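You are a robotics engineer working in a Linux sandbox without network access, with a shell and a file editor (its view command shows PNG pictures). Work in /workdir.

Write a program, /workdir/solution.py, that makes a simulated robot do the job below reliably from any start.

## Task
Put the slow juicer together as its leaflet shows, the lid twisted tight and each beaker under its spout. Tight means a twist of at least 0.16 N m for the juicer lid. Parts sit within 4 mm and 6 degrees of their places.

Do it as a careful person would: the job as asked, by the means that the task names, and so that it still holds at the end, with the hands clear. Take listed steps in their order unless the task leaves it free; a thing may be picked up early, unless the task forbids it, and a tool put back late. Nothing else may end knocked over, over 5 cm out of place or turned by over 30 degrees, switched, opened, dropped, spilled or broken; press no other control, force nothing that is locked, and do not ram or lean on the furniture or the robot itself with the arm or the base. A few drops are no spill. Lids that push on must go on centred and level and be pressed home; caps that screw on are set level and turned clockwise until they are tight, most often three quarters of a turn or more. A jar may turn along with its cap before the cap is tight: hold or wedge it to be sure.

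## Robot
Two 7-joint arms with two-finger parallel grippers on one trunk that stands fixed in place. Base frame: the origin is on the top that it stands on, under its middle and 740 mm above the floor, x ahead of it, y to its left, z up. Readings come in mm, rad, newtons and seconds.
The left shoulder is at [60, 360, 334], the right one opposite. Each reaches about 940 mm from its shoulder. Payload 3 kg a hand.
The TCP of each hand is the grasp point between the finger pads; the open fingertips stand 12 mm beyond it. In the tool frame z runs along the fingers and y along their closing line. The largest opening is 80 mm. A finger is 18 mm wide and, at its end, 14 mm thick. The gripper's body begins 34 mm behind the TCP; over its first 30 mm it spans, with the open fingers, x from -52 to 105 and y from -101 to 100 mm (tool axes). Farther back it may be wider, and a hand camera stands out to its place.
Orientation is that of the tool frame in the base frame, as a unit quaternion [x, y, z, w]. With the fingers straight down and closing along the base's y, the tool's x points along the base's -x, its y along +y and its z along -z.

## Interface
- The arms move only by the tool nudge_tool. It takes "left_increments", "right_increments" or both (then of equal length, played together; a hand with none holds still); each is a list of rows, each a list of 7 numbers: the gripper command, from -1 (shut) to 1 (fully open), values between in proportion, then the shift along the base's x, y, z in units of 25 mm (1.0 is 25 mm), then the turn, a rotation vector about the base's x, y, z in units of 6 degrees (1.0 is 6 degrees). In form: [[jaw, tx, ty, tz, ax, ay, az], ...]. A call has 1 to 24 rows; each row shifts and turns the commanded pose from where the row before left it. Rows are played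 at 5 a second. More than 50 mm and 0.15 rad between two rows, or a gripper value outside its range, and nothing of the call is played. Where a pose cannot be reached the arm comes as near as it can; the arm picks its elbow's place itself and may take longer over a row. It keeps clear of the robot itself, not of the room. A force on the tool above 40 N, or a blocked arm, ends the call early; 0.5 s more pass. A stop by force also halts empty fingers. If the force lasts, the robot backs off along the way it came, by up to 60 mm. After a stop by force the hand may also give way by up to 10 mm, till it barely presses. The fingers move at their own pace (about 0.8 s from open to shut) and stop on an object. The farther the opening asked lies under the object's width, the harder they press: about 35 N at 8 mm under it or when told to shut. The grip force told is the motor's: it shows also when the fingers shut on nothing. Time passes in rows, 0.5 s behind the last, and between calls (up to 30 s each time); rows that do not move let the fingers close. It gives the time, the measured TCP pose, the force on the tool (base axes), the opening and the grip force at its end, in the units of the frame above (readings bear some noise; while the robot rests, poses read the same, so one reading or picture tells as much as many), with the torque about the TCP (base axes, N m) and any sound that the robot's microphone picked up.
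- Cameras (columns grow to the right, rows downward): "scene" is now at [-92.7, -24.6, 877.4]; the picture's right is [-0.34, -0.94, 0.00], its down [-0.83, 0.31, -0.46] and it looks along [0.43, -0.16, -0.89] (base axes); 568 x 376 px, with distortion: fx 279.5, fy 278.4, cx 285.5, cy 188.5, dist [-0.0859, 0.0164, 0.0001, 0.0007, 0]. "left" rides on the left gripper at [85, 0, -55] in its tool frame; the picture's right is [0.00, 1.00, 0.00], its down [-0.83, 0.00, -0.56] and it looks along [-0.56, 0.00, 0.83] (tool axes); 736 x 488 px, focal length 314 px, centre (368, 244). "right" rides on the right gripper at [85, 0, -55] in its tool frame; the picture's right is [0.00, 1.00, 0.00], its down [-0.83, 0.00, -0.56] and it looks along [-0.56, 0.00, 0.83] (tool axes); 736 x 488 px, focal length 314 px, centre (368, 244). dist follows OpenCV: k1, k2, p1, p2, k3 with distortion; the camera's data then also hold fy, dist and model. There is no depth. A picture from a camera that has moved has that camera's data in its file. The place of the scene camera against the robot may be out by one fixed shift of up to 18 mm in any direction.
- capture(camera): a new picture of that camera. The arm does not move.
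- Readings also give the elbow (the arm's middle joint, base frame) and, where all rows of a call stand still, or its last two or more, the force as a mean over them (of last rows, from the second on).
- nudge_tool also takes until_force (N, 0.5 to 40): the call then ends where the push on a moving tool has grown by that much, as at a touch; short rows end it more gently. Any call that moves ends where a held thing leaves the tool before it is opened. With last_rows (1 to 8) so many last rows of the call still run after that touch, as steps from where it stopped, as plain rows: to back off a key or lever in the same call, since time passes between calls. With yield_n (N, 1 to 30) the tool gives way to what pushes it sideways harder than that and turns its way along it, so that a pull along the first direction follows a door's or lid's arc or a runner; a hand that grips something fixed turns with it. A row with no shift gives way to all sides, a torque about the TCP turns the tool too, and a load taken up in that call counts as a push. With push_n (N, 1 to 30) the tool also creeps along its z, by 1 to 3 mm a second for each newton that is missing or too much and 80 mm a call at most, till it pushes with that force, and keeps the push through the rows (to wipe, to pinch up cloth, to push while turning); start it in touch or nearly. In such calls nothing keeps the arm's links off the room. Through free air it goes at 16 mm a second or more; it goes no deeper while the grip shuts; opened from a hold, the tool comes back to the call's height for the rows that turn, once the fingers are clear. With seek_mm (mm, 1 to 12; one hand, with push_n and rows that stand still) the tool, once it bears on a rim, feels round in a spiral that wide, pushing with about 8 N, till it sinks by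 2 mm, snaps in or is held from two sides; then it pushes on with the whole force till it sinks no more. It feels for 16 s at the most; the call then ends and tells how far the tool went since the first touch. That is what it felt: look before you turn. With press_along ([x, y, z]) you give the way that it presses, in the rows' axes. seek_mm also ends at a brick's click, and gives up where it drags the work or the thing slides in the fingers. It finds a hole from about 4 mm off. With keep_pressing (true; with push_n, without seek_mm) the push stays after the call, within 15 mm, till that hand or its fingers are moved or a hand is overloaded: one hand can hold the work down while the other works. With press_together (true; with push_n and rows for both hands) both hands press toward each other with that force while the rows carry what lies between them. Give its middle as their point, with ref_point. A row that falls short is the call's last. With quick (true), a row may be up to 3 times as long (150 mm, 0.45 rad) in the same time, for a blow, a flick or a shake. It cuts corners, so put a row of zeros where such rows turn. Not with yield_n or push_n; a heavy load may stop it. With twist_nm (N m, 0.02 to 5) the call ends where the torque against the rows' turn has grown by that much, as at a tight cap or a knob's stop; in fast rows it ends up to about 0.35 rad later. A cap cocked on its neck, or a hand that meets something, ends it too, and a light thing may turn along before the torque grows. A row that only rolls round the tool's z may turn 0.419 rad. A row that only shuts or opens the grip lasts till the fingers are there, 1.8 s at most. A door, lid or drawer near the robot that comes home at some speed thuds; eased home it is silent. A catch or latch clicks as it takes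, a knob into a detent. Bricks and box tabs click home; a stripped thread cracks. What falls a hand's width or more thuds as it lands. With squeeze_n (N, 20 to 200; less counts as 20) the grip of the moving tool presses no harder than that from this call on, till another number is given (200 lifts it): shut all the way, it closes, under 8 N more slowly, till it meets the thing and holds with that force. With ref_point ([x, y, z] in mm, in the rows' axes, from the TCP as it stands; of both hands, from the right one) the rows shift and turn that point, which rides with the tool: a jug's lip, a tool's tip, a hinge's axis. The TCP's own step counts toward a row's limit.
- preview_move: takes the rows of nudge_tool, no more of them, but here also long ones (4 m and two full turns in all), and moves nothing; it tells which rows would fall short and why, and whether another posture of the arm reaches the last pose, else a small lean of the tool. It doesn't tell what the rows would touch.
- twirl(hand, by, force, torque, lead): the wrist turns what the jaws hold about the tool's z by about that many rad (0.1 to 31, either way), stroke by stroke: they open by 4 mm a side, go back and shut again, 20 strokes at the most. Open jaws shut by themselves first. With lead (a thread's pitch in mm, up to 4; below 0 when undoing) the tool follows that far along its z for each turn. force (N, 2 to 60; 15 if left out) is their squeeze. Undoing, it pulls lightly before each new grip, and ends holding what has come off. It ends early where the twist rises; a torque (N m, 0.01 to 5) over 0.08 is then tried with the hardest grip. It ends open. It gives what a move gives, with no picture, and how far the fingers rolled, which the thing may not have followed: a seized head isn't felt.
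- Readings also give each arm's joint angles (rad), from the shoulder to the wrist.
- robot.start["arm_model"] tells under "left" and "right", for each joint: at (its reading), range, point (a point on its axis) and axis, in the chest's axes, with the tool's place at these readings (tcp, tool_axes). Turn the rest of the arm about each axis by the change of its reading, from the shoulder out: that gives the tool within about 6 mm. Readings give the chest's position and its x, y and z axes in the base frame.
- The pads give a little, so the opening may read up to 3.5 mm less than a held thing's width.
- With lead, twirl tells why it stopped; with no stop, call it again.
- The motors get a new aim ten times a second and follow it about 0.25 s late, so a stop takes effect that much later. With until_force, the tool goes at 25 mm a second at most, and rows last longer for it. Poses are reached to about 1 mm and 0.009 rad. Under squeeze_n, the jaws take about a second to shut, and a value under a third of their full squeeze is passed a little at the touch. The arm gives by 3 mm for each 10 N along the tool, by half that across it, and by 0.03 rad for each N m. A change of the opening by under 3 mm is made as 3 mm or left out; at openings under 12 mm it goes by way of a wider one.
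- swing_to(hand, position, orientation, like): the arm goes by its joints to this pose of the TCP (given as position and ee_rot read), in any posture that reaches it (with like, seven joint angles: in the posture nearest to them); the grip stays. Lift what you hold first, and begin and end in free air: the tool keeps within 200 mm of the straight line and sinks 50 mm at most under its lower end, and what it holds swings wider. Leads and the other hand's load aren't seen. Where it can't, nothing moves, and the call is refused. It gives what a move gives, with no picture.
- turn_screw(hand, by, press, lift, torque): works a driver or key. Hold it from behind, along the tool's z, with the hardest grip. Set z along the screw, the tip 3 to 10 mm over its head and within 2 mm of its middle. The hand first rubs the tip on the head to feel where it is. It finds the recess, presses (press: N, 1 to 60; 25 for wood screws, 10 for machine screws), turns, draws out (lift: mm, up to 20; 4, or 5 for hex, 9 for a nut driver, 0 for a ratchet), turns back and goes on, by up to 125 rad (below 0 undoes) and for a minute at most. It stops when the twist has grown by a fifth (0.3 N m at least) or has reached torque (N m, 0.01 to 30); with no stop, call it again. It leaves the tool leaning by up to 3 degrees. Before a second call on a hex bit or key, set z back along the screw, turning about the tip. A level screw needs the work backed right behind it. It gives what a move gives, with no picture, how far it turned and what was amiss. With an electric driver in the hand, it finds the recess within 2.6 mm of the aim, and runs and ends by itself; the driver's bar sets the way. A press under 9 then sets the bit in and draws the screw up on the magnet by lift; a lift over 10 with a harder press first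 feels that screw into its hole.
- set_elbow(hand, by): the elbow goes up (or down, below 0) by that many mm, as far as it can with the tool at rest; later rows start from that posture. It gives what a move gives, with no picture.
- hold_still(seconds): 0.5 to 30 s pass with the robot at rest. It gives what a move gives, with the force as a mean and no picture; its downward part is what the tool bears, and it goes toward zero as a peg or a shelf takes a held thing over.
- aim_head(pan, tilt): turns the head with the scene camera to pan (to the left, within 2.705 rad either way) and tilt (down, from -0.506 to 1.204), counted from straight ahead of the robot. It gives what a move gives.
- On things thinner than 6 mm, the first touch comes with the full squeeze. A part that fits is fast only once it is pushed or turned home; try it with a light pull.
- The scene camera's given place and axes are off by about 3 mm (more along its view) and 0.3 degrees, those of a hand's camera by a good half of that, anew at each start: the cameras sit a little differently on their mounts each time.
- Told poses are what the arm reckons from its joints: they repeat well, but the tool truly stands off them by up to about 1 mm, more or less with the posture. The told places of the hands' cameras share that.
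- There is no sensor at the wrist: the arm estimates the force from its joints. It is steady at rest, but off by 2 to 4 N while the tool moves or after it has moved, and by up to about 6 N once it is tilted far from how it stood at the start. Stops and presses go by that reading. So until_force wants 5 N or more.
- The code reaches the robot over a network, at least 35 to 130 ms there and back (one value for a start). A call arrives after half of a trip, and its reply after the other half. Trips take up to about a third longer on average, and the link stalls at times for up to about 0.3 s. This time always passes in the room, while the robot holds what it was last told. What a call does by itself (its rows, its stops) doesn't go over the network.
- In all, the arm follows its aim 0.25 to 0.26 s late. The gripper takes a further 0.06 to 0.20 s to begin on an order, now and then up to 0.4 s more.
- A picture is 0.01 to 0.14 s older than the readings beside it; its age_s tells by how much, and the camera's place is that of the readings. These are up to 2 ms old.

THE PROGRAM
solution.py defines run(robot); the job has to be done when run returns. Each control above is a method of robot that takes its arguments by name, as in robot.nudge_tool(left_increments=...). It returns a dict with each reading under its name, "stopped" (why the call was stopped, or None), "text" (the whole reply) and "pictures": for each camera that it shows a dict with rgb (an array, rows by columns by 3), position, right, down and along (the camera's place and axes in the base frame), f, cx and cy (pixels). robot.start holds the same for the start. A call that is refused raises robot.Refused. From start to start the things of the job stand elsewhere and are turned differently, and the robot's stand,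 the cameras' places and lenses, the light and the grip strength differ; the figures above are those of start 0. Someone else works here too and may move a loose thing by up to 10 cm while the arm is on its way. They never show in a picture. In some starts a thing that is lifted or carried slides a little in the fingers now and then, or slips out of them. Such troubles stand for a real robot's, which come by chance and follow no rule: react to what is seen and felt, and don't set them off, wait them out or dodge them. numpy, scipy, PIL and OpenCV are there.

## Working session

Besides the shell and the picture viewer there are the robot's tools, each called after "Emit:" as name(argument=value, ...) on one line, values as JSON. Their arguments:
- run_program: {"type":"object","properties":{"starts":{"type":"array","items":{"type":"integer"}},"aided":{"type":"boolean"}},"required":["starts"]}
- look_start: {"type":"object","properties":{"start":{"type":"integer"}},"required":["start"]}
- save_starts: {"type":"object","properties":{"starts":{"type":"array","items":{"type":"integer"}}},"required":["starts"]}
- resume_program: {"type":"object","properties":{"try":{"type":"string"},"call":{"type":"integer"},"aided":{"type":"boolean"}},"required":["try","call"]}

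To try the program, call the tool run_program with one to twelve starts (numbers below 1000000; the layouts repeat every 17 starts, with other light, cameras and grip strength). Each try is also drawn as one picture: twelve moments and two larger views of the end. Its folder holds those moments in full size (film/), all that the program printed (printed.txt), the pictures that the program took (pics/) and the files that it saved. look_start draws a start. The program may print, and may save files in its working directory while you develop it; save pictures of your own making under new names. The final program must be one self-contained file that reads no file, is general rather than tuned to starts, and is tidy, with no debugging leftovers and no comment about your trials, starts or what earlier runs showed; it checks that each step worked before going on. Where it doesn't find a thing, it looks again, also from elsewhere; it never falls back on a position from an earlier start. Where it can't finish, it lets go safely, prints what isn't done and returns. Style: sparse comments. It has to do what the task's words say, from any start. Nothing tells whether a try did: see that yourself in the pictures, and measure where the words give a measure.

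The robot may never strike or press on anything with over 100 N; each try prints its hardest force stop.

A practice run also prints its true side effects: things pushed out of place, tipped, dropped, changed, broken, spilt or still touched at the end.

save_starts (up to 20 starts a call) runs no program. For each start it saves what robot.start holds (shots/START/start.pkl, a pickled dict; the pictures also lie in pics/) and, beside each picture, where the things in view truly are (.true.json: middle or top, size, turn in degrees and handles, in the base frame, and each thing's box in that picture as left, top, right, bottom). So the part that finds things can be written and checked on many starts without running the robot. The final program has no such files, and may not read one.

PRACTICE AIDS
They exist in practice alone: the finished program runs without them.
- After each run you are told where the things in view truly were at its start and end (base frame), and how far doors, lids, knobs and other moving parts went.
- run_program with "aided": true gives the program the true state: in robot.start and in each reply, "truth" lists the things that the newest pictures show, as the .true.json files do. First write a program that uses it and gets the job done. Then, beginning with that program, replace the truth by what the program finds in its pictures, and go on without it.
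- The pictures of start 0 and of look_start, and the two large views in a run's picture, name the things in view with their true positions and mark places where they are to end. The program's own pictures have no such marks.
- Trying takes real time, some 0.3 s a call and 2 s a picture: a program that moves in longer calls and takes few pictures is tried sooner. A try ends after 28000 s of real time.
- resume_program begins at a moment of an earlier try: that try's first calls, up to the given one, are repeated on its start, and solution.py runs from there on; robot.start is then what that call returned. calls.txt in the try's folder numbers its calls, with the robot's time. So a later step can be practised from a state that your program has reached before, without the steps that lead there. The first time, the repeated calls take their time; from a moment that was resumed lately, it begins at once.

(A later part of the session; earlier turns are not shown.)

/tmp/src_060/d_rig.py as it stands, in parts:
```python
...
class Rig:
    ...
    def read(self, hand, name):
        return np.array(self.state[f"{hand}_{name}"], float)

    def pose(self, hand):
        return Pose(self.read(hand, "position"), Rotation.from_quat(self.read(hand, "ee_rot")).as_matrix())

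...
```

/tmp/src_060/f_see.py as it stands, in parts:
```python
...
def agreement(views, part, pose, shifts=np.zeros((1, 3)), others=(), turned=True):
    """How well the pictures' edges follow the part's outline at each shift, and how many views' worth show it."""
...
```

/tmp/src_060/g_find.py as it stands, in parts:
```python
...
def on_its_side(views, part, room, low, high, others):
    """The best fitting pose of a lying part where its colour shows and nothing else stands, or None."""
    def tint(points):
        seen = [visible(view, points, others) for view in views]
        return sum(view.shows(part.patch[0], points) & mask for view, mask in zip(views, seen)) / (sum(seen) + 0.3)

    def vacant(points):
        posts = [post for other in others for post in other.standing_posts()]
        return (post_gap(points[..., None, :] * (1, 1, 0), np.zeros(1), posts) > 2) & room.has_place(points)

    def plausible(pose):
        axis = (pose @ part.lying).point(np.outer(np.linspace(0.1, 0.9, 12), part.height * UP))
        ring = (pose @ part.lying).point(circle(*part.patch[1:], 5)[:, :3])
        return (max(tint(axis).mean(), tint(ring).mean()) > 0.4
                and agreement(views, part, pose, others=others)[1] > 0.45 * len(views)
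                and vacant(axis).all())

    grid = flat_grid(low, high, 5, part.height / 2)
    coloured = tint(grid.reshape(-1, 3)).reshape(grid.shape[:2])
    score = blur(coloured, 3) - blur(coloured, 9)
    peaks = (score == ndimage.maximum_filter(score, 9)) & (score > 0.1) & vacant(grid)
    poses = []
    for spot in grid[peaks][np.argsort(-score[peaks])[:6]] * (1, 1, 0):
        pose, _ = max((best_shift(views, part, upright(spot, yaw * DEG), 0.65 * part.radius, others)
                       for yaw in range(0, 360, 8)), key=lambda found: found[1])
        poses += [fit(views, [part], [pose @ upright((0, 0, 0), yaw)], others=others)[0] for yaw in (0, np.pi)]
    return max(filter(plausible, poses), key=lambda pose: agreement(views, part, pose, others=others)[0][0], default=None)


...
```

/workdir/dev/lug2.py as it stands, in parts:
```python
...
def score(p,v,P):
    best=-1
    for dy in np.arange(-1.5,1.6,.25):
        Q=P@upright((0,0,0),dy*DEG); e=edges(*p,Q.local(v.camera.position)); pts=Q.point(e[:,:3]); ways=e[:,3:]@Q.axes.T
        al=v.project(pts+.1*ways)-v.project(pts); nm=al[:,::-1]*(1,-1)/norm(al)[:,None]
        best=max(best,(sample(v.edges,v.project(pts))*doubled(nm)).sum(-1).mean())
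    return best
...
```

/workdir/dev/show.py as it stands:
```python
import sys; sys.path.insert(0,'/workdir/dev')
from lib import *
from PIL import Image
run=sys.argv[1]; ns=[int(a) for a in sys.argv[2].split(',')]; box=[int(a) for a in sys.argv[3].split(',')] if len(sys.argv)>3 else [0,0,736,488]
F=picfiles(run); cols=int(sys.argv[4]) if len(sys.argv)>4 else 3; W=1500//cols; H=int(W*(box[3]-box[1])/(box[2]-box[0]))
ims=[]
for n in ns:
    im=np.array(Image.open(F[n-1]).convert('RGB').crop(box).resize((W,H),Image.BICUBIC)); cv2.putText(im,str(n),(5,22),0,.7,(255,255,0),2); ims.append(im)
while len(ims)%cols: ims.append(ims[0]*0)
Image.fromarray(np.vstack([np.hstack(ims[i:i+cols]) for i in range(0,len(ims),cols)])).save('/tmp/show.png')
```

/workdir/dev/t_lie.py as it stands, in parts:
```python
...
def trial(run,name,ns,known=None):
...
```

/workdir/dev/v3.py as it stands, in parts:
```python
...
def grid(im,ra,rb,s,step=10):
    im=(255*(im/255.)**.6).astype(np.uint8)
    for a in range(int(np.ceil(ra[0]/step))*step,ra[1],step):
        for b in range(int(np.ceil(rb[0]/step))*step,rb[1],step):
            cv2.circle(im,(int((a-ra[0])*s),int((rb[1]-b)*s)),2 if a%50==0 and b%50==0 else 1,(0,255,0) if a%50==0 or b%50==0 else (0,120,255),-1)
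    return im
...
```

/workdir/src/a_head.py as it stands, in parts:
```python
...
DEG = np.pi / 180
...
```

```bash
cd /workdir && for s in 1 2; do echo == $s; grep -E "TOPPLED|PLAN drag|touched|pressed|dragged|DRAGGED|TROUBLE|STOP|found|FAILED|RECOV|^None|^stop|^was|refus|swing|posture" runs/061_start$s/debug.txt | cut -c1-220; done; ls runs/061_start2; grep -n -i "wall" runs/061_start2/*.txt | head
```

```text
== 1
TOPPLED juice 21 70 [([353.0, -148.0, 28.0], 89)]
TROUBLE juice toppled by the harness
  23 found juice err [ 0.8  0.2 10. ] yaw 89.44 tilt 89 True
PLAN drag juice right [ 373.6 -113.    65.1] [-19.7 -34.8  -0. ] 0.71 0.0 0.96
touched [0.4 0.5 4.2] [-0.7  1.   0.6]
pressed [0.4 0.5 4.1] [-1.   0.8  2.3]
None
dragged [20.2 35.2  3.9] [-1.2 -1.8  3.3]
  26 found juice err [ 0.6  0.6 10. ] yaw 89.41 tilt 89 True
DRAGGED juice [ 353.8 -147.8    0. ] [18.8 32.3 -0. ] -0.03
PLAN drag juice right [ 352.9 -150.2   65.1] [19.8 34.8  0. ] 0.57 0.0 0.25
touched [-0.   0.3  4.1] [-0.5  0.5  0.1]
pressed [-0.   0.4  4. ] [-0.8  0.1  2. ]
None
dragged [-19.7 -34.4   3.7] [-0.1  1.3  2.7]
  29 found juice err [ 1.1  1.4 10. ] yaw 90.0 tilt 89 True
DRAGGED juice [ 372.6 -115.4    0. ] [-20.6 -36.2   0. ] 0.6
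  29 RECOVERED juice err [ 1.1  1.4 10. ] yaw 90.0 tilt 89 243.2
TOPPLED sieve 32 45 [([182.0, -196.0, 35.0], 0)]
TOPPLED sieve 35 55 [([557.0, 13.0, 39.0], 77)]
TROUBLE sieve toppled by the harness
  38 found sieve err [ 0.4  1.1 -4. ] yaw 99.06 tilt 77 True
PLAN drag sieve left [597.4  16.2  85.7] [-39.9  -2.1  -0. ] 0.84 0.0 0.67
touched [ 0.3 -0.9 10.8] [1.7 0.7 2.2]
pressed [ 0.1 -0.5 10.4] [0.1 1.2 5.5]
None
dragged [39.4  2.3  8.4] [-0.3 -1.4 -0.3]
  42 found sieve err [-0.5 -0.  -4. ] yaw 97.46 tilt 78 True
DRAGGED sieve [557.4  14.1  -0. ] [-0.9  0.9 -0. ] -0.59
PLAN drag sieve right [596.5  16.7  85.7] [-40.   -1.7  -0. ] 0.85 0.0 0.84
touched [ 0.3  0.3 13.8] [ 0.  -0.4 -0.7]
pressed [ 0.1  0.5 13. ] [-0.5  0.2 -0.1]
None
dragged [39.9  2.3 12.1] [-0.1  0.5 -2.3]
  46 found sieve err [-0.1 -0.4 -4. ] yaw 98.34 tilt 78 True
DRAGGED sieve [556.5  15.   -0. ] [-0.6 -0.4  0. ] -0.12
  46 RECOVERED sieve err [-0.1 -0.4 -4. ] yaw 98.34 tilt 78 489.5
TOPPLED auger 49 70 [([22.0, -227.0, 26.0], 83)]
TROUBLE auger toppled by the harness
  51 found auger err [-0.3 -0.  11. ] yaw -59.05 tilt 83 True
TROUBLE auger no grip on it is clear
posture differs left [ 0.5 -1.3  1.   1.5 -0.1  2.5 -0.3] [ 0.7 -0.8  1.3  1.5 -0.2  2.6  0.4]
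posture differs left [ 0.9 -1.5  1.   1.7  0.5  1.6  0.7] [ 1.1 -1.   1.3  1.7 -0.   1.5  1.1]
  53 found auger err [-0.2 -0.4 11. ] yaw -58.95 tilt 83 True
TROUBLE auger no grip on it is clear
  55 found auger err [ 0.2  0.5 11. ] yaw -59.1 tilt 83 True
  55 RECOVERED auger err [ 0.2  0.5 11. ] yaw -59.1 tilt 83 625.8
posture differs left [ 0.1 -1.   1.5  1.5 -0.2  1.3 -1.5] [ 0.1 -0.7  1.7  1.5 -0.5  1.3 -1.3]
posture differs left [ 0.7 -1.   1.4  1.6 -0.6  1.7 -0.2] [ 0.7 -0.6  1.7  1.6 -0.9  1.9  0. ]
posture differs left [ 0.3 -1.   1.2  1.2 -0.7  2.1  0.1] [ 0.4 -0.8  1.5  1.2 -1.   2.2  0.2]
TOPPLED pusher 58 70 [([194.0, -145.0, 23.0], 83)]
TROUBLE pusher toppled by the harness
  60 found pusher err [ 0.4  1.  18. ] yaw -82.15 tilt 83 True
PLAN drag pusher left [ 163.7 -169.6   52.2] [30.7 25.6  0. ] 1.03 0.0 0.42
touched [-0.8 -0.5  5.8] [1.2 1.8 1.7]
pressed [-0.7 -0.7  5.8] [1.2 2.2 3.6]
None
dragged [-31.1 -25.3   5.5] [1.  1.2 2.6]
  63 found pusher err [ 0.4  0.1 18. ] yaw -82.05 tilt 83 True
DRAGGED pusher [ 194.4 -144.    -0. ] [-12.   -9.9  -0. ] 0.1
PLAN drag pusher left [ 213.1 -128.2   52.2] [-30.7 -25.7  -0. ] 0.96 0.0 0.42
touched [ 0.6 -0.   5.8] [-0.2  1.2  2.5]
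pressed [ 0.7 -0.2  5.8] [-0.1  1.1  4.5]
None
dragged [31.5 26.5  4.1] [0.6 0.2 0.2]
  66 found pusher err [ 0.1  0.7 19. ] yaw -82.39 tilt 83 True
DRAGGED pusher [ 182.4 -153.9   -0. ] [21.7 17.6  0. ] -0.34
  66 RECOVERED pusher err [ 0.1  0.7 19. ] yaw -82.39 tilt 83 767.5
== 2
TOPPLED juice 21 70 [([296.0, 33.0, 29.0], 88)]
TROUBLE juice toppled by the harness
  23 found juice err [-0.6  0.4  9. ] yaw 88.2 tilt 88 True
PLAN drag juice left [254.  101.8  65.1] [ 41.4 -68.4   0. ] 0.78 0.0 -0.24
touched [-0.3 -0.1  4. ] [0.2 0.4 0. ]
pressed [-0.  -0.1  3.8] [-0.3  0.9  3. ]
None
dragged [-41.6  69.    3.3] [-1.   0.1  6.7]
  26 found juice err [-0.4  0.5 10. ] yaw 89.0 tilt 89 True
DRAGGED juice [295.4  33.4   0. ] [-39.8  63.1  -0. ] 1.8
PLAN drag juice right [233.8 130.1  65.1] [ 21.8 -33.5  -0. ] 0.91 0.0 0.21
touched [0.5 1.1 4. ] [-1.8  0.7  0.1]
pressed [0.7 1.4 3.8] [-2.1 -0.2  4.5]
None
dragged [-21.3  34.6   3.6] [ 0.7 -2.   5.6]
  29 found juice err [-1. -0.  9.] yaw 86.64 tilt 88 True
DRAGGED juice [255.6  96.5   0. ] [-18.6  33.4   0. ] -1.36
  29 RECOVERED juice err [-1. -0.  9.] yaw 86.64 tilt 88 244.2
TOPPLED sieve 32 55 [([384.0, -283.0, 35.0], 0)]
STOP nudge_tool {'until_force': 10} [[0.5625, 0.0, 0.0, -0.4929803371225382, 0.6547619041263715, -1.1340808862751186, 4.254852118976408e-09]] stopped in row 3 (right hand): the arm was blocked (forearm on something outsi
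STOP nudge_tool {} [[-1.0, 0.0, 0.0, 1.3333333333333335, 0.0, 0.0, 0.0]] stopped in row 3 (right hand): the arm was blocked (forearm on something outside); the commanded pose is now the measured one 354.2
TOPPLED sieve 35 55 [([351.0, -354.0, 39.0], 77)]
TROUBLE sieve toppled by the harness
FAILED sieve the sieve is nowhere to be seen
TOPPLED auger 77 70 [([257.0, -179.0, 26.0], 83)]
TROUBLE auger toppled by the harness
  79 found auger err [ 0.9 -1.2 11. ] yaw -92.73 tilt 83 True
PLAN drag auger left [ 191.8 -225.3   60. ] [66.1 45.1 -0. ] 1.33 0.0 -0.33
touched [ 0.6 -0.8  5.7] [ 0.2 -0.8 -0.9]
pressed [ 0.5 -0.5  5.7] [ 1.3 -1.4  4.1]
None
dragged [-65.7 -46.2   4.3] [ 0.   0.1 -0.9]
  82 found auger err [ 0.3 -0.8 12. ] yaw -93.71 tilt 83 True
DRAGGED auger [ 257.9 -180.2   -0. ] [ -9.6 -12.6  -0. ] -0.99
PLAN drag auger left [ 181.4 -236.7   60. ] [66.9 43.9 -0. ] 2.06 0.0 0.67
touched [ 0.5 -0.8  5.7] [-0.5 -0.1  0.3]
pressed [ 0.3 -0.3  5.8] [-1.1 -1.   1.9]
stopped in row 8 (left hand): the force on the tool changed by as much as was asked; the commanded pose now lies on the row's line, as far along as the tool got
dragged [-20.9 -13.8   6.2] [ 1.  -0.1  1.6]
  85 found auger err [-0.  -0.8 12. ] yaw -93.47 tilt 83 True
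DRAGGED auger [ 248.3 -192.8   -0. ] [-21.3 -13.    0. ] 0.24
  85 RECOVERED auger err [-0.  -0.8 12. ] yaw -93.47 tilt 83 865.1
TOPPLED pusher 92 70 [([649.0, -196.0, 23.0], 83)]
TROUBLE pusher toppled by the harness
  94 found pusher err [-0.6  0.6 18. ] yaw -142.61 tilt 83 True
PLAN drag pusher right [ 619.9 -167.3   52.2] [ 28.5 -28.1   0. ] 0.71 0.0 -0.86
touched [0.9 0.2 6.3] [0.  1.4 0.7]
pressed [0.1 0.4 6.3] [0.4 1.6 2.5]
None
dragged [-27.5  27.6   6.3] [ 0.2 -0.7  4.5]
  97 found pusher err [-0.   0.9 19. ] yaw -127.97 tilt 83 True
DRAGGED pusher [ 648.4 -195.4    0. ] [-27.4  28.2  -0. ] 0.65
PLAN drag pusher right [ 649.8 -194.9   52.2] [-28.8  27.8   0. ] 0.71 0.0 -0.86
touched [0.3 0.5 6.3] [-1.   0.4 -0.3]
pressed [0.5 0.5 6.3] [-1.6  0.1  2.6]
None
dragged [ 28.7 -26.7   5.9] [-2.4  1.7  2.1]
  100 found pusher err [-0.6  0.4 18. ] yaw -130.12 tilt 83 True
DRAGGED pusher [ 621.  -167.1    0. ] [ 10.4 -10.5  -0. ] -0.15
  100 RECOVERED pusher err [-0.6  0.4 18. ] yaw -130.12 tilt 83 982.9
calls.txt
debug.txt
film
film.png
looks.pkl
pics
printed.txt
solution.py
```

```bash
cd /workdir && awk '/TOPPLED sieve 35/,/FAILED sieve/' runs/061_start2/debug.txt | cut -c1-200 | head -30; python dev/show.py 061_start2 37,38,39,40
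```

```text
TOPPLED sieve 35 55 [([351.0, -354.0, 39.0], 77)]
TROUBLE sieve toppled by the harness
offer sieve 76.5 [ 376.2 -134.2    0. ] -12.85 0.25
FAILED sieve the sieve is nowhere to be seen
```

View /tmp/show.png

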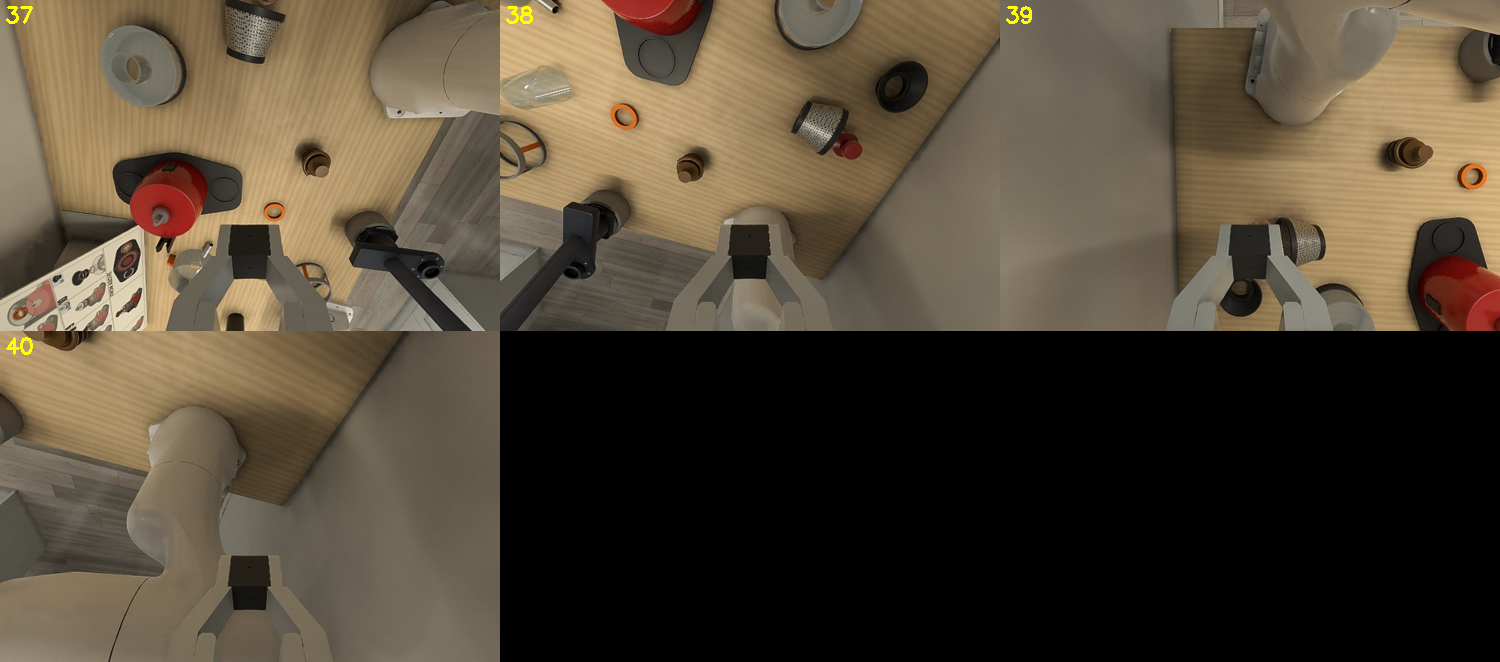

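```bash
cd /workdir && cat dev/t_lie.py; echo ------; cat dev/t_lie2.py; echo -----; cat dev/lib.py; cat src/f_see.py
```

```text
exec(open('/workdir/dev/lib.py').read()); exec(open('/workdir/src/h_scene.py').read())
def debug(*a):
  if a[0]!='lying' or a[-1][0][0]>9: print('    ',*[round(float(v), 2) if isinstance(v, float) else v for v in a])
class R: pass
IM=[]
def trial(run,name,ns,known=None):
    LS=runlenses(run); L=looks(run); P=juicer_parts(); rig=R(); rig.room=Room(); measure_room([runview(run,n,LS[n]) for n in range(1,11)],rig.room)
    sc=Scene(rig,P)
    for l in L[:ns[-1]]:
        for n in P:
            T=truepose(l['truth'],n)
            if T is not None: P[n].pose=T
    truth=[t for l in L[:ns[-1]] for t in l['truth'] if NAMES.get(t['name'])==name][-1]
    for n,p in P.items():
        if p.pose is not None and p.pose.tilt>20: p.pose=None
        elif n!='base' and p.pose.position[2]>3: sc.fitted[p]=P['base'].pose.inverse@p.pose
    vs=[runview(run,n,LS[n]) for n in ns]; t=time.time()
    print(run,name,ns,truth['centre'],truth['yaw'],truth['tilt'])
    ok=sc.pick_out(vs,P[name],vs[0].camera.point(400*np.array([0,-.24,.97]))); p=P[name]
    if ok: print('  =>',bool(p.lying),p.pose.position,round(p.pose.yaw/DEG),[round(float(presence(v,p,p.pose,sc.around(p))),2) for v in vs],round(time.time()-t,1))
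    else: print('  => none')
    if ok and p.lying: IM.append(overlay(vs[0],shown_edges(vs[0],p,p.pose,spacing=5)[0],size=250))
if __name__=='__main__':
  for a in [('041_start26','auger',(72,73)),('041_start26','auger',(73,74)),('041_start26','auger',(75,77)),('043_start0','pusher',(22,23)),('043_start0','pulp',(28,29)),('043_start0','pulp',(29,30)),('043_start0','juice',(34,35)),('043_start0','juice',(35,36)),
          ('043_start5','pusher',(24,25)),('043_start5','pulp',(30,31)),('043_start5','juice',(36,37)),('043_start0','juice',(28,29)),('043_start5','auger',(24,25)),('043_start0','auger',(28,29)),('043_start5','pulp',(24,25))]: trial(*a)
  from PIL import Image
  while len(IM)%6: IM.append(IM[0]*0)
  Image.fromarray(np.vstack([np.hstack(IM[i:i+6]) for i in range(0,len(IM),6)])).save('/tmp/show.png')
------
import sys; _m=__name__; __name__='lib'
exec(open('/workdir/dev/t_lie.py').read()); __name__=_m
for a in eval(sys.argv[1]): trial(*a)
-----
import sys,json,time,pickle,glob,os
os.environ['OMP_NUM_THREADS']='1'
for _n in 'a_head dbg b_parts c_kin d_rig e_plan f_see g_find'.split(): exec(compile(open(f'/workdir/src/{_n}.py').read(),_n,'exec'))
sys.path.insert(0,'/workdir/dev')
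from truth import NAMES
from mont import mont
PARTS=juicer_parts()
def truepose(truth,n):
    for t in truth:
        if NAMES.get(t['name'])==n:
            P=Pose(np.array([*t['centre'][:2],t['foot_top_z'][0]]),rot(2,t['yaw']*DEG)); P.tilt=t['tilt']
            if n=='bowl': P.position=P.point([0,-7.7,0])
            return P
def mkview(p,lens=None):
    h=p['hand']; st=p['state']; sph=[MAST]
    for hh in HANDS:
        q=np.array(st.get(f'{hh}_joint angles',PARKED)); c,r=link_spheres(hh,q[None]); k=LINKS[:,0]<(5 if hh==h else 9); sph.append(np.c_[c[0],r][k])
    v=View(p,lens or Lens(wood=np.array([.2,.3,0])),st[f'{h}_opening'],np.vstack(sph)); v.truth=p['truth']; v.hand=h; return v
def overlay(v,P,pad=12,size=500,gain=1.5,P2=None):
    uv=v.project(P); lo=np.clip(uv.min(0)-pad,0,None); hi=np.minimum(uv.max(0)+pad,[735,487]); s=size/max(hi-lo)
    rgb=v.rgb.copy(); rgb[v.depth<3000]*=np.array([.8,.8,1.2],np.float32)
    M=np.array([[s,0,-lo[0]*s],[0,s,-lo[1]*s]]); im=cv2.warpAffine((255*(rgb.clip(0,255)/255.)**(1/gain)).astype(np.uint8),M,(size,size),flags=cv2.INTER_CUBIC)
    for u in (uv-lo)*s: cv2.circle(im,(int(u[0]*16),int(u[1]*16)),18,(0,255,0),-1,cv2.LINE_AA,4)
    if P2 is not None:
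        for u in (v.project(P2)-lo)*s: cv2.circle(im,(int(u[0]*16),int(u[1]*16)),22,(0,0,255),-1,cv2.LINE_AA,4)
    return im
def survey(s):
    return pickle.load(open(glob.glob(f'/workdir/runs/01[12]_start{s}/survey.pkl')[0],'rb'))[1:]
LAY=json.load(open('/workdir/dev/layouts.json'))

def surveyviews(s):
    lenses={h:Lens() for h in HANDS}
    vs=[mkview(p,lenses[p['hand']]) for p in survey(s)]
    G=flat_grid((100,-520),(500,400),8)
    for h in HANDS:
        lenses[h].wood=np.median(np.vstack([v.tone(G)[v.sees(G)] for v in vs if v.hand==h]),0)*(1,1,0)
    T={}
    for v in vs:
        for n in PARTS:
            P=truepose(v.truth,n)
            if P is not None: T[n]=P
    return vs,lenses,T

def looks(run):
    f=open(f'/workdir/runs/{run}/looks.pkl','rb'); L=[]
    while True:
        try: L.append(pickle.load(f))
        except EOFError: return L
import functools
@functools.lru_cache(None)
def picfiles(run):
    F=[f for f in sorted(glob.glob(f"/workdir/runs/{run}/pics/*.png"),key=lambda f:int(os.path.basename(f).split("_")[0])) if not os.path.basename(f).startswith('000')]
    out=[]; it=iter(F)
    for L in looks(run):
        h=L['hand']; st=L['state']; c=Pose(np.array(st[f'{h}_position']),Rotation.from_quat(st[f'{h}_ee_rot']).as_matrix()).point(CAMERA.position)
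        for f in it:
            j=json.load(open(f[:-4]+'.json')); j=j.get('camera',j)
            if h in os.path.basename(f) and norm(j['position']-c)<6: out.append(f); break
    return out
def runview(run,n,lens=None):
    """n: the picture's number in debug.txt"""
    from PIL import Image
    L=looks(run)[n-1]; f=picfiles(run)[n-1]; j=json.load(open(f[:-4]+'.json'))
    j=j.get('camera',j); j['rgb']=np.array(Image.open(f).convert('RGB')); h=L['hand']; st=L['state']; o=other_hand(h)
    sph=np.vstack([MAST,arm_spheres(h,np.array(st[f'{h}_joint angles']))[:np.sum(LINKS[:,0]<5)],arm_spheres(o,np.array(st[f'{o}_joint angles']))])
    v=View(j,lens or Lens(wood=np.array([.2,.3,0])),st[f'{h}_opening'],sph); v.hand=h; v.raw=j['rgb']; v.state=st
    v.tool=Pose(np.array(st[f'{h}_position']),Rotation.from_quat(st[f'{h}_ee_rot']).as_matrix()); v.truth=L.get('truth'); v.file=f
    return v
def runlenses(run):
    import re
    out={}; L=looks(run)
    for l in open(f'/workdir/runs/{run}/debug.txt'):
        if ' calibrated ' in l:
            e=np.array(re.findall(r'\[([^\]]*)\]',l)[-1].split(),float)/(1,1,1,57.3,57.3,57.3)
            out[L[int(l.split()[0])-1]['hand']]=Lens(e)
    for h in out:
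        learn_wood([runview(run,n+1,out[h]) for n in range(10) if L[n]['hand']==h])
    return {n+1:out[l['hand']] for n,l in enumerate(L)}


# ---------------------------------------------------------------- seeing

CHANNELS = np.array([[0.6, 0.6, 0.6], [2.0, -2.4, 0.0], [0.0, 1.6, -2.2]], np.float32)
# Bounds of log(red / green), log(green / blue) and log brightness, taken against the table's wood.
COLOURS = {
    "wood": ((-0.1, -0.075, -1.0), (0.12, 0.2, 9)),
    "red": ((0.45, -9, -9), (9, 0.2, 9)),
    "orange": ((0.25, 0.2, -9), (9, 9, 9)),
    "brown": ((0.04, -0.02, -1.6), (0.3, 0.6, -0.1)),
    "glass": ((-0.25, -0.25, -0.7), (0.0, 0.0, 9)),
    "grey": ((-9, -9, -9), (0.08, -0.06, 9)),
    "black": ((-9, -9, -9), (0.5, 9, -0.6))}


def sample(image, pixels):
    flat = pixels.reshape(-1, 2).astype(np.float32)
    padded = np.zeros((len(flat) // 1024 + 1, 1024, 2), np.float32)
    padded.reshape(-1, 2)[:len(flat)] = flat
    values = cv2.remap(image, padded, None, cv2.INTER_LINEAR).reshape(len(padded) * 1024, -1)
    return values[:len(flat)].reshape(*pixels.shape[:-1], values.shape[1])


def blur(image, sigma):
    return cv2.GaussianBlur(image, (0, 0), sigma)


def edge_fields(rgb, noise=None):
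    """The structure tensor, the edges as doubled-angle vectors of length up to 1, and the noise level."""
    mixed = cv2.transform(rgb, CHANNELS)
    mixed[..., 1:] = blur(mixed[..., 1:], 0.8)
    dx, dy = cv2.Sobel(mixed, -1, 1, 0), cv2.Sobel(mixed, -1, 0, 1)
    xx, yy, xy = (np.einsum("ijk,ijk->ij", a, b) for a, b in ((dx, dx), (dy, dy), (dx, dy)))
    noise = noise or 2 * np.median(xx + yy) + 1
    level = np.maximum(1.3 * (blur(xx + yy, 2.0) + noise), xx + yy)
    return np.dstack([xx, yy, xy]), np.dstack([xx - yy, 2 * xy]) / level[..., None], noise


@dataclass
class Lens:
    """What has been learnt of a hand's camera: how it sits off its told place, and how the wood looks to it."""
    error: np.ndarray = field(default_factory=lambda: np.zeros(6))
    doubt: np.ndarray = field(default_factory=lambda: np.array([1.5, 1.5, 2.5, 0.003, 0.003, 0.003]))
    wood: np.ndarray = field(default_factory=lambda: np.zeros(3))


class View:
    """A picture from a hand's camera, with its edges and what the robot itself hides in it."""

    def __init__(self, picture, lens, opening, spheres):
        self.lens = lens
        self.told = Pose(np.array(picture["position"], float),
                         np.array([picture["right"], picture["down"], picture["along"]], float).T)
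        self.focal, self.centre = picture["f"], np.array([picture["cx"], picture["cy"]], float)
        self.rgb = blur(picture["rgb"].astype(np.float32), 0.8)
        self.bright = np.percentile(self.rgb[::4, ::4].max(2), 75)
        self.tensor, self.edges, self.noise = edge_fields(self.rgb)
        self.depth = np.full(self.rgb.shape[:2], 3000, np.float32)
        self.cover(opening, spheres)

    @property
    def camera(self):
        return Pose(self.told.point(self.lens.error[:3]), self.told.axes @ turn_of(self.lens.error[3:]))

    def pixels(self, ahead):
        return ahead[..., :2] / np.maximum(ahead[..., 2:], 1) * self.focal + self.centre

    def project(self, points):
        return self.pixels(self.camera.local(points))

    def cover(self, opening, spheres):
        centres = self.camera.local(spheres[:, :3])
        around = np.array([(np.cos(a), np.sin(a), 0) for a in np.arange(12) * np.pi / 6])
        for i in np.argsort(-centres[:, 2]):
            if centres[i, 2] > spheres[i, 3]:
                facing = Rotation.align_vectors([centres[i]], [UP])[0].as_matrix()
                self.fill(centres[i] + spheres[i, 3] * around @ facing.T, centres[i, 2])
        for side in (1, -1):
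            for piece in FINGER:
                corners = [(x, side * (opening / 2 + y), z) for y, z in piece for x in (-11, 11)]
                self.fill(CAMERA.local(np.array(corners)), 0)

    def fill(self, ahead, depth):
        corners = np.clip(self.pixels(ahead), -3000, 3000).astype(np.int32)
        cv2.fillConvexPoly(self.depth, cv2.convexHull(corners), float(depth))

    def sees(self, points):
        ahead = self.camera.local(points)
        pixels = self.pixels(ahead)
        inside = ((pixels > 3) & (pixels < np.array(self.depth.shape[::-1]) - 4)).all(-1)
        return inside & (ahead[..., 2] > 20) & (ahead[..., 2] < sample(self.depth, pixels)[..., 0])

    def tone(self, points):
        red, green, blue = np.moveaxis(np.log(sample(self.rgb, self.project(points)) + 8), -1, 0)
        return np.stack([red - green, green - blue, np.maximum(red, blue) - np.log(self.bright + 8)], -1)

    def shows(self, colour, points):
        low, high = COLOURS[colour] + self.lens.wood
        tone = self.tone(points)
        return ((tone > low) & (tone < high)).all(-1)


def hidden(part, points, eye):
    """Which points the part's opaque bodies hide from the eye, all in the part's frame."""
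    covered = np.zeros(len(points), bool)
    for body in part.bodies:
        if body.opaque:
            section = np.array(body.section, float)
            (r0, z0), (r1, z1) = section[:-1].T, section[1:].T
            rise = np.where(z1 == z0, 1e-3, z1 - z0)
            p = (points - body.origin) @ body.axes
            ray = (eye - points) @ body.axes
            ray /= norm(ray)[:, None]
            radius, growth = r0 + (r1 - r0) / rise * (p[:, 2:] - z0), (r1 - r0) / rise * ray[:, 2:]
            a = (ray[:, :2] ** 2).sum(1)[:, None] - growth ** 2
            b = (p[:, :2] * ray[:, :2]).sum(1)[:, None] - radius * growth
            c = (p[:, :2] ** 2).sum(1)[:, None] - radius ** 2
            with np.errstate(invalid="ignore", divide="ignore"):
                reach = (-b + np.array([1, -1])[:, None, None] * np.sqrt(b * b - a * c)) / a
                share = (p[:, 2:] + reach * ray[:, 2:] - z0) / rise
                covered |= ((reach > 0.8) & (share >= 0) & (share <= 1)).any((0, 2))
    return covered


def stroke(start, end, spacing):
    """Points along a straight edge, each with its direction."""
    start, way = np.asarray(start, float), np.subtract(end, start)
    count = max(1, int(norm(way) / spacing))
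    points = start + (np.arange(count)[:, None] + 0.5) / count * way
    return np.hstack([points, np.tile(way / norm(way), (count, 1))])


def circle(radius, height, spacing):
    angle = np.linspace(0, 2 * np.pi, max(12, int(2 * np.pi * radius / spacing)), endpoint=False)
    cos, sin, zero = np.cos(angle), np.sin(angle), np.zeros_like(angle)
    return np.column_stack([radius * cos, radius * sin, zero + height, -sin, cos, zero])


def outline(part, eye, spacing, turned=True):
    """The edges that a part shows to the eye, in its frame; without turned, only those that no turn changes."""
    edges = [stroke(*line, spacing) for line in part.lines if turned]
    for body in part.bodies:
        if not turned and not body.centred:
            continue
        x, y, z = (eye - body.origin) @ body.axes
        found = [circle(r, h, spacing) for r, h in set(body.section) if r > 0]
        for (r0, z0), (r1, z1) in zip(body.section, body.section[1:]):
            grazing = (r0 + (r1 - r0) / (z1 - z0) * (z - z0)) / (np.hypot(x, y) + 1e-6) if abs(z1 - z0) > 4 else 1
            for angle in np.arctan2(y, x) + np.array([1, -1]) * np.arccos(grazing) if abs(grazing) < 1 else ():
                cos, sin = np.cos(angle), np.sin(angle)
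                found.append(stroke((r0 * cos, r0 * sin, z0), (r1 * cos, r1 * sin, z1), spacing))
        found = np.vstack(found)
        edges.append(np.hstack([body.origin + found[:, :3] @ body.axes.T, found[:, 3:] @ body.axes.T]))
    edges = np.vstack(edges)
    return edges[~hidden(part, edges[:, :3], eye)]


def visible(view, points, others):
    shown = view.sees(points)
    for other in others:
        shown &= ~hidden(other, other.pose.local(points), other.pose.local(view.camera.position))
    return shown


def shown_edges(view, part, pose, others=(), spacing=3.0, turned=True):
    """A part's visible edge points in the room, their normals in the picture and the share of the outline they are."""
    edges = outline(part, pose.local(view.camera.position), spacing, turned)
    points, ways = pose.point(edges[:, :3]), edges[:, 3:] @ pose.axes.T
    shown = visible(view, points, others)
    along = view.project(points[shown] + 0.1 * ways[shown]) - view.project(points[shown])
    return points[shown], along[:, ::-1] * (1, -1) / (norm(along)[:, None] + 1e-9), shown.mean()


def doubled(normals):
    return np.stack([normals[..., 0] ** 2 - normals[..., 1] ** 2, 2 * normals[..., 0] * normals[..., 1]], -1)


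def agreement(views, part, pose, shifts=np.zeros((1, 3)), others=(), turned=True):
    """How well the pictures' edges follow the part's outline at each shift, and how many views' worth show it."""
    total, weight = np.zeros(len(shifts)), 0.0
    for view in views:
        if view.sees(pose.point(circle(part.radius, part.height / 2, 20)[:, :3])).any():
            points, normals, share = shown_edges(view, part, pose, others, part.radius / 8, turned)
            if share > 0.15:
                field_ = sample(view.edges, view.project(points + shifts[:, None]))
                total += share * (field_ * doubled(normals)).sum(-1).mean(-1)
                weight += share
    return total / (weight + 0.1), weight


def colouring(views, colour, points):
    """The share of the points (along the last axis) that show the colour."""
    seen = [view.sees(points) for view in views]
    hits = sum((view.shows(colour, points) & mask).sum(-1) for view, mask in zip(views, seen))
    return hits / (sum(mask.sum(-1) for mask in seen) + 1)


def flat_grid(low, high, step, height=0.0):
    x, y = np.meshgrid(*(np.arange(a, b + step / 2, step) for a, b in zip(low, high)))
    return np.dstack([x, y, np.full(x.shape, float(height))])


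def likely_spots(views, part, room, low, high, count, step=2.5):
    """Places on the table where a ring of the part's size and colour shows."""
    colour, radius, height = part.patch
    grid = flat_grid(np.subtract(low, 70), np.add(high, 70), step, height)
    around = flat_grid((-70, -70), (70, 70), step)[..., :2]

    def ring(*radii):
        weights = np.max([np.clip(1 - np.abs(norm(around) - r) / step, 0, 1) for r in radii], 0)
        return weights / weights.sum()

    def gather(image, kernel):
        return cv2.filter2D(image.astype(np.float32), -1, kernel)

    rim = ring(*(r for body in part.bodies if body.centred for r, h in body.section if r and abs(h - height) < 4))
    across = rim[..., None] * doubled(around / (norm(around)[..., None] + 1e-9))
    seen, edges, tint = 0, 0, 0
    for view in views:
        mask = view.sees(grid)
        seen += mask
        edges += edge_fields(sample(view.rgb, view.project(grid)), view.noise)[1] * mask[..., None]
        tint += view.shows(colour, grid) & mask
    score = (sum(gather(edges[..., i], across[..., i]) for i in (0, 1)) / (gather(seen, rim) + 0.3)
             * (0.2 + gather(tint, ring(radius)) / (gather(seen, ring(radius)) + 0.3)))
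    inside = ((grid[..., :2] > low) & (grid[..., :2] < high)).all(-1) & room.has_place(grid)
    peaks = (score == ndimage.maximum_filter(score, 9)) & inside
    return grid[peaks][np.argsort(-score[peaks])[:count]] * (1, 1, 0)


def best_shift(views, part, pose, reach, others=(), turned=True):
    """Slides a pose level to where the outline fits best."""
    nearest = min(norm(view.told.position - pose.position) for view in views)
    shifts = flat_grid((-reach, -reach), (reach, reach), max(nearest / 300, reach / 20)).reshape(-1, 3)
    score, _ = agreement(views, part, pose, shifts, others, turned)
    return Pose(pose.position + shifts[score.argmax()], pose.axes), score.max()


def best_near(views, part, pose, shifts, turns, pivot, others=(), bias=1.0):
    """The best fitting of the poses shifted and turned about a pivot; a small change is the likelier."""
    found = []
    for turn in turns:
        turned = Pose(pivot + turn_of(turn) @ (pose.position - pivot), turn_of(turn) @ pose.axes)
        score = agreement(views, part, turned, shifts, others)[0] - bias * (0.006 * norm(shifts) + 0.4 * norm(turn))
        found.append((score.max(), Pose(turned.position + shifts[score.argmax()], turned.axes)))
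    return max(found, key=lambda pair: pair[0])[1]


def best_turn(views, part, pose, others=(), within=np.pi):
    """Turns a pose about its axis to where the marks and straight edges fit best."""
    if not part.period:
        return pose
    angles = wrap(np.arange(0, part.period, 3 * DEG), part.period)
    angles = angles[np.abs(angles) <= within]
    turns = pose.axes @ rot(2, angles)
    score = 0.08 * np.cos(pose.yaw + angles - part.pose.yaw) if part.pose else np.zeros(len(turns))
    for colour, start, end in part.marks:
        points = pose.position + stroke(start, end, 2.0)[:, :3] @ turns.transpose(0, 2, 1)
        score += colouring(views, colour, points) / len(part.marks)
    score += [2 * agreement(views, part, Pose(pose.position, axes), others=others)[0][0] for axes in turns]
    return Pose(pose.position, turns[score.argmax()])


def edge_offsets(view, points, normals, reach):
    """For each point, the distance in pixels along its normal to the best edge, and a weight."""
    steps = np.arange(-reach - 0.5, reach + 0.51, 0.5)
    pixels = view.project(points)[:, None] + steps[:, None] * normals[:, None]
    nx, ny = normals.T
    alike = np.einsum("nsk,nk->ns", sample(view.edges, pixels), doubled(normals))
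    slope = np.sqrt(np.einsum("nsk,kn->ns", sample(view.tensor, pixels), [nx * nx, ny * ny, 2 * nx * ny]).clip(0))
    peak = (slope[:, 1:-1] >= slope[:, 2:]) & (slope[:, 1:-1] > slope[:, :-2])
    merit = peak * alike[:, 1:-1] * np.exp(-0.5 * (steps[1:-1] / reach) ** 2)
    row, best = np.arange(len(points)), merit.argmax(1) + 1
    before, top, after = (slope[row, best + i] for i in (-1, 0, 1))
    found = merit.max(1) > 0.3
    offset = found * (steps[best] + 0.25 * (before - after) / np.minimum(before - 2 * top + after, -1e-6))
    return offset, found * alike[row, best] / (1 + (3 * offset / reach) ** 2)


LEVEL = (30, 30, 0.01, 1e-4, 1e-4, 0.3)


def fit(views, parts, poses, doubt=LEVEL, others=(), lenses=(), reaches=(5, 4, 3, 2, 2, 1.5, 1.5)):
    """Refines poses, and the given lenses, against the edges. doubt: how far a pose may be off (shift, turn)."""
    spread = np.concatenate([np.multiply(doubt, (1, 1, 1, 1, 1, 1 if part.period else 1e-4)) for part in parts]
                            + [lens.doubt for lens in lenses])
    change, moved, errors = np.zeros(len(spread)), list(poses), [lens.error for lens in lenses]
    for reach in reaches:
        square, pull = np.diag(spread ** -2.0), -change / spread ** 2
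        for view in views:
            camera = view.camera
            lens_columns = [6 * (len(parts) + k) + i for k, lens in enumerate(lenses) if lens is view.lens for i in range(6)]
            for k, (part, pose) in enumerate(zip(parts, moved)):
                points, normals, share = shown_edges(view, part, pose, [p for p in others if p is not part])
                if share < 0.1:
                    continue
                offset, weight = edge_offsets(view, points, normals, reach)
                ahead = camera.local(points)
                inward = -(normals * ahead[:, :2]).sum(1) / ahead[:, 2]
                slope = view.focal / ahead[:, 2:] * np.column_stack([normals, inward])
                in_room = slope @ camera.axes.T
                columns = list(range(6 * k, 6 * k + 6)) + lens_columns
                rows = np.hstack([in_room, np.cross(points - pose.position, in_room), -slope, np.cross(slope, ahead)])
                rows = rows[:, :len(columns)]
                square[np.ix_(columns, columns)] += rows.T @ (rows * weight[:, None]) / 8
                pull[columns] += rows.T @ (weight * offset) / 8
        change += np.linalg.solve(square, pull)
        blocks = change.reshape(-1, 6)
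        moved = [Pose(pose.position + c[:3], turn_of(c[3:]) @ pose.axes) for pose, c in zip(poses, blocks)]
        for lens, error, c in zip(lenses, errors, blocks[len(parts):]):
            lens.error = error + c
    return moved
```

```bash
cd /workdir && export OMP_NUM_THREADS=1 && cat > /tmp/t.py <<'EOF'
import sys; _m=__name__; __name__='lib'
exec(open('/workdir/dev/t_lie.py').read()); __name__=_m
src=open('/workdir/src/g_find.py').read()
src=src.replace("    poses = []\n    for spot in grid[peaks]","    poses = []\n    print(grid[peaks][np.argsort(-score[peaks])[:12]][:,:2].tolist(), np.sort(-score[peaks])[:12]*10)\n    for spot in grid[peaks]")
src=src.replace("        return (max(tint(axis)","        print(pose.position, round(pose.yaw/DEG), round(tint(axis).mean(),2), round(tint(ring).mean(),2), agreement(views, part, pose, others=others), vacant(axis).all())\n        return (max(tint(axis)")
exec(src)
trial('061_start2','sieve',(36,37,38))
EOF
python /tmp/t.py
```

```text
061_start2 sieve (36, 37, 38) [351.0, -354.0, 39.0] -155.0 77
[[566.73984, 67.15524000000005], [136.73983999999996, -417.84475999999995], [216.73983999999996, -177.84475999999995], [366.73983999999996, -392.84475999999995], [161.73983999999996, -487.84475999999995], [371.73983999999996, -327.84475999999995], [471.73983999999996, -322.84475999999995], [446.73983999999996, -262.84475999999995]] [-4.1 -3.7 -2.9 -2.6 -2.4 -1.8 -1.4 -1.3]
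[610.   72.4  -0. ] 119 0.47 0.19 (array([0.3]), np.float64(2.0)) False
[612.2  71.9  -0. ] -61 0.47 0.33 (array([-0.]), np.float64(2.0)) False
[ 124.6 -426.8    0. ] 117 0.55 0.13 (array([0.2]), np.float64(1.1292055414192819)) False
[ 129.7 -430.7    0. ] -57 0.81 0.52 (array([-0.1]), np.float64(1.36987502181413)) False
[ 259.4 -216.9    0. ] 177 0.0 0.15 (array([0.2]), np.float64(3.0)) True
[ 259.5 -218.    -0. ] -2 0.0 0.0 (array([0.2]), np.float64(3.0)) True
[ 350.7 -353.7    0. ] -94 0.27 0.68 (array([0.7]), np.float64(2.8220338983050848)) False
[ 349.3 -352.7   -0. ] 83 0.15 0.06 (array([0.]), np.float64(2.9469696969696972)) True
[ 197.8 -493.5   -0. ] -175 0.37 0.71 (array([0.2]), np.float64(1.6704545454545454)) True
[ 196.1 -495.4    0. ] 3 0.18 0.08 (array([0.1]), np.float64(1.8409090909090908)) True
[ 350.7 -353.7    0. ] -94 0.27 0.68 (array([0.7]), np.float64(2.8220338983050848)) False
[ 350.3 -353.2    0. ] 83 0.18 0.06 (array([0.]), np.float64(2.9469696969696972)) True
  => none
```

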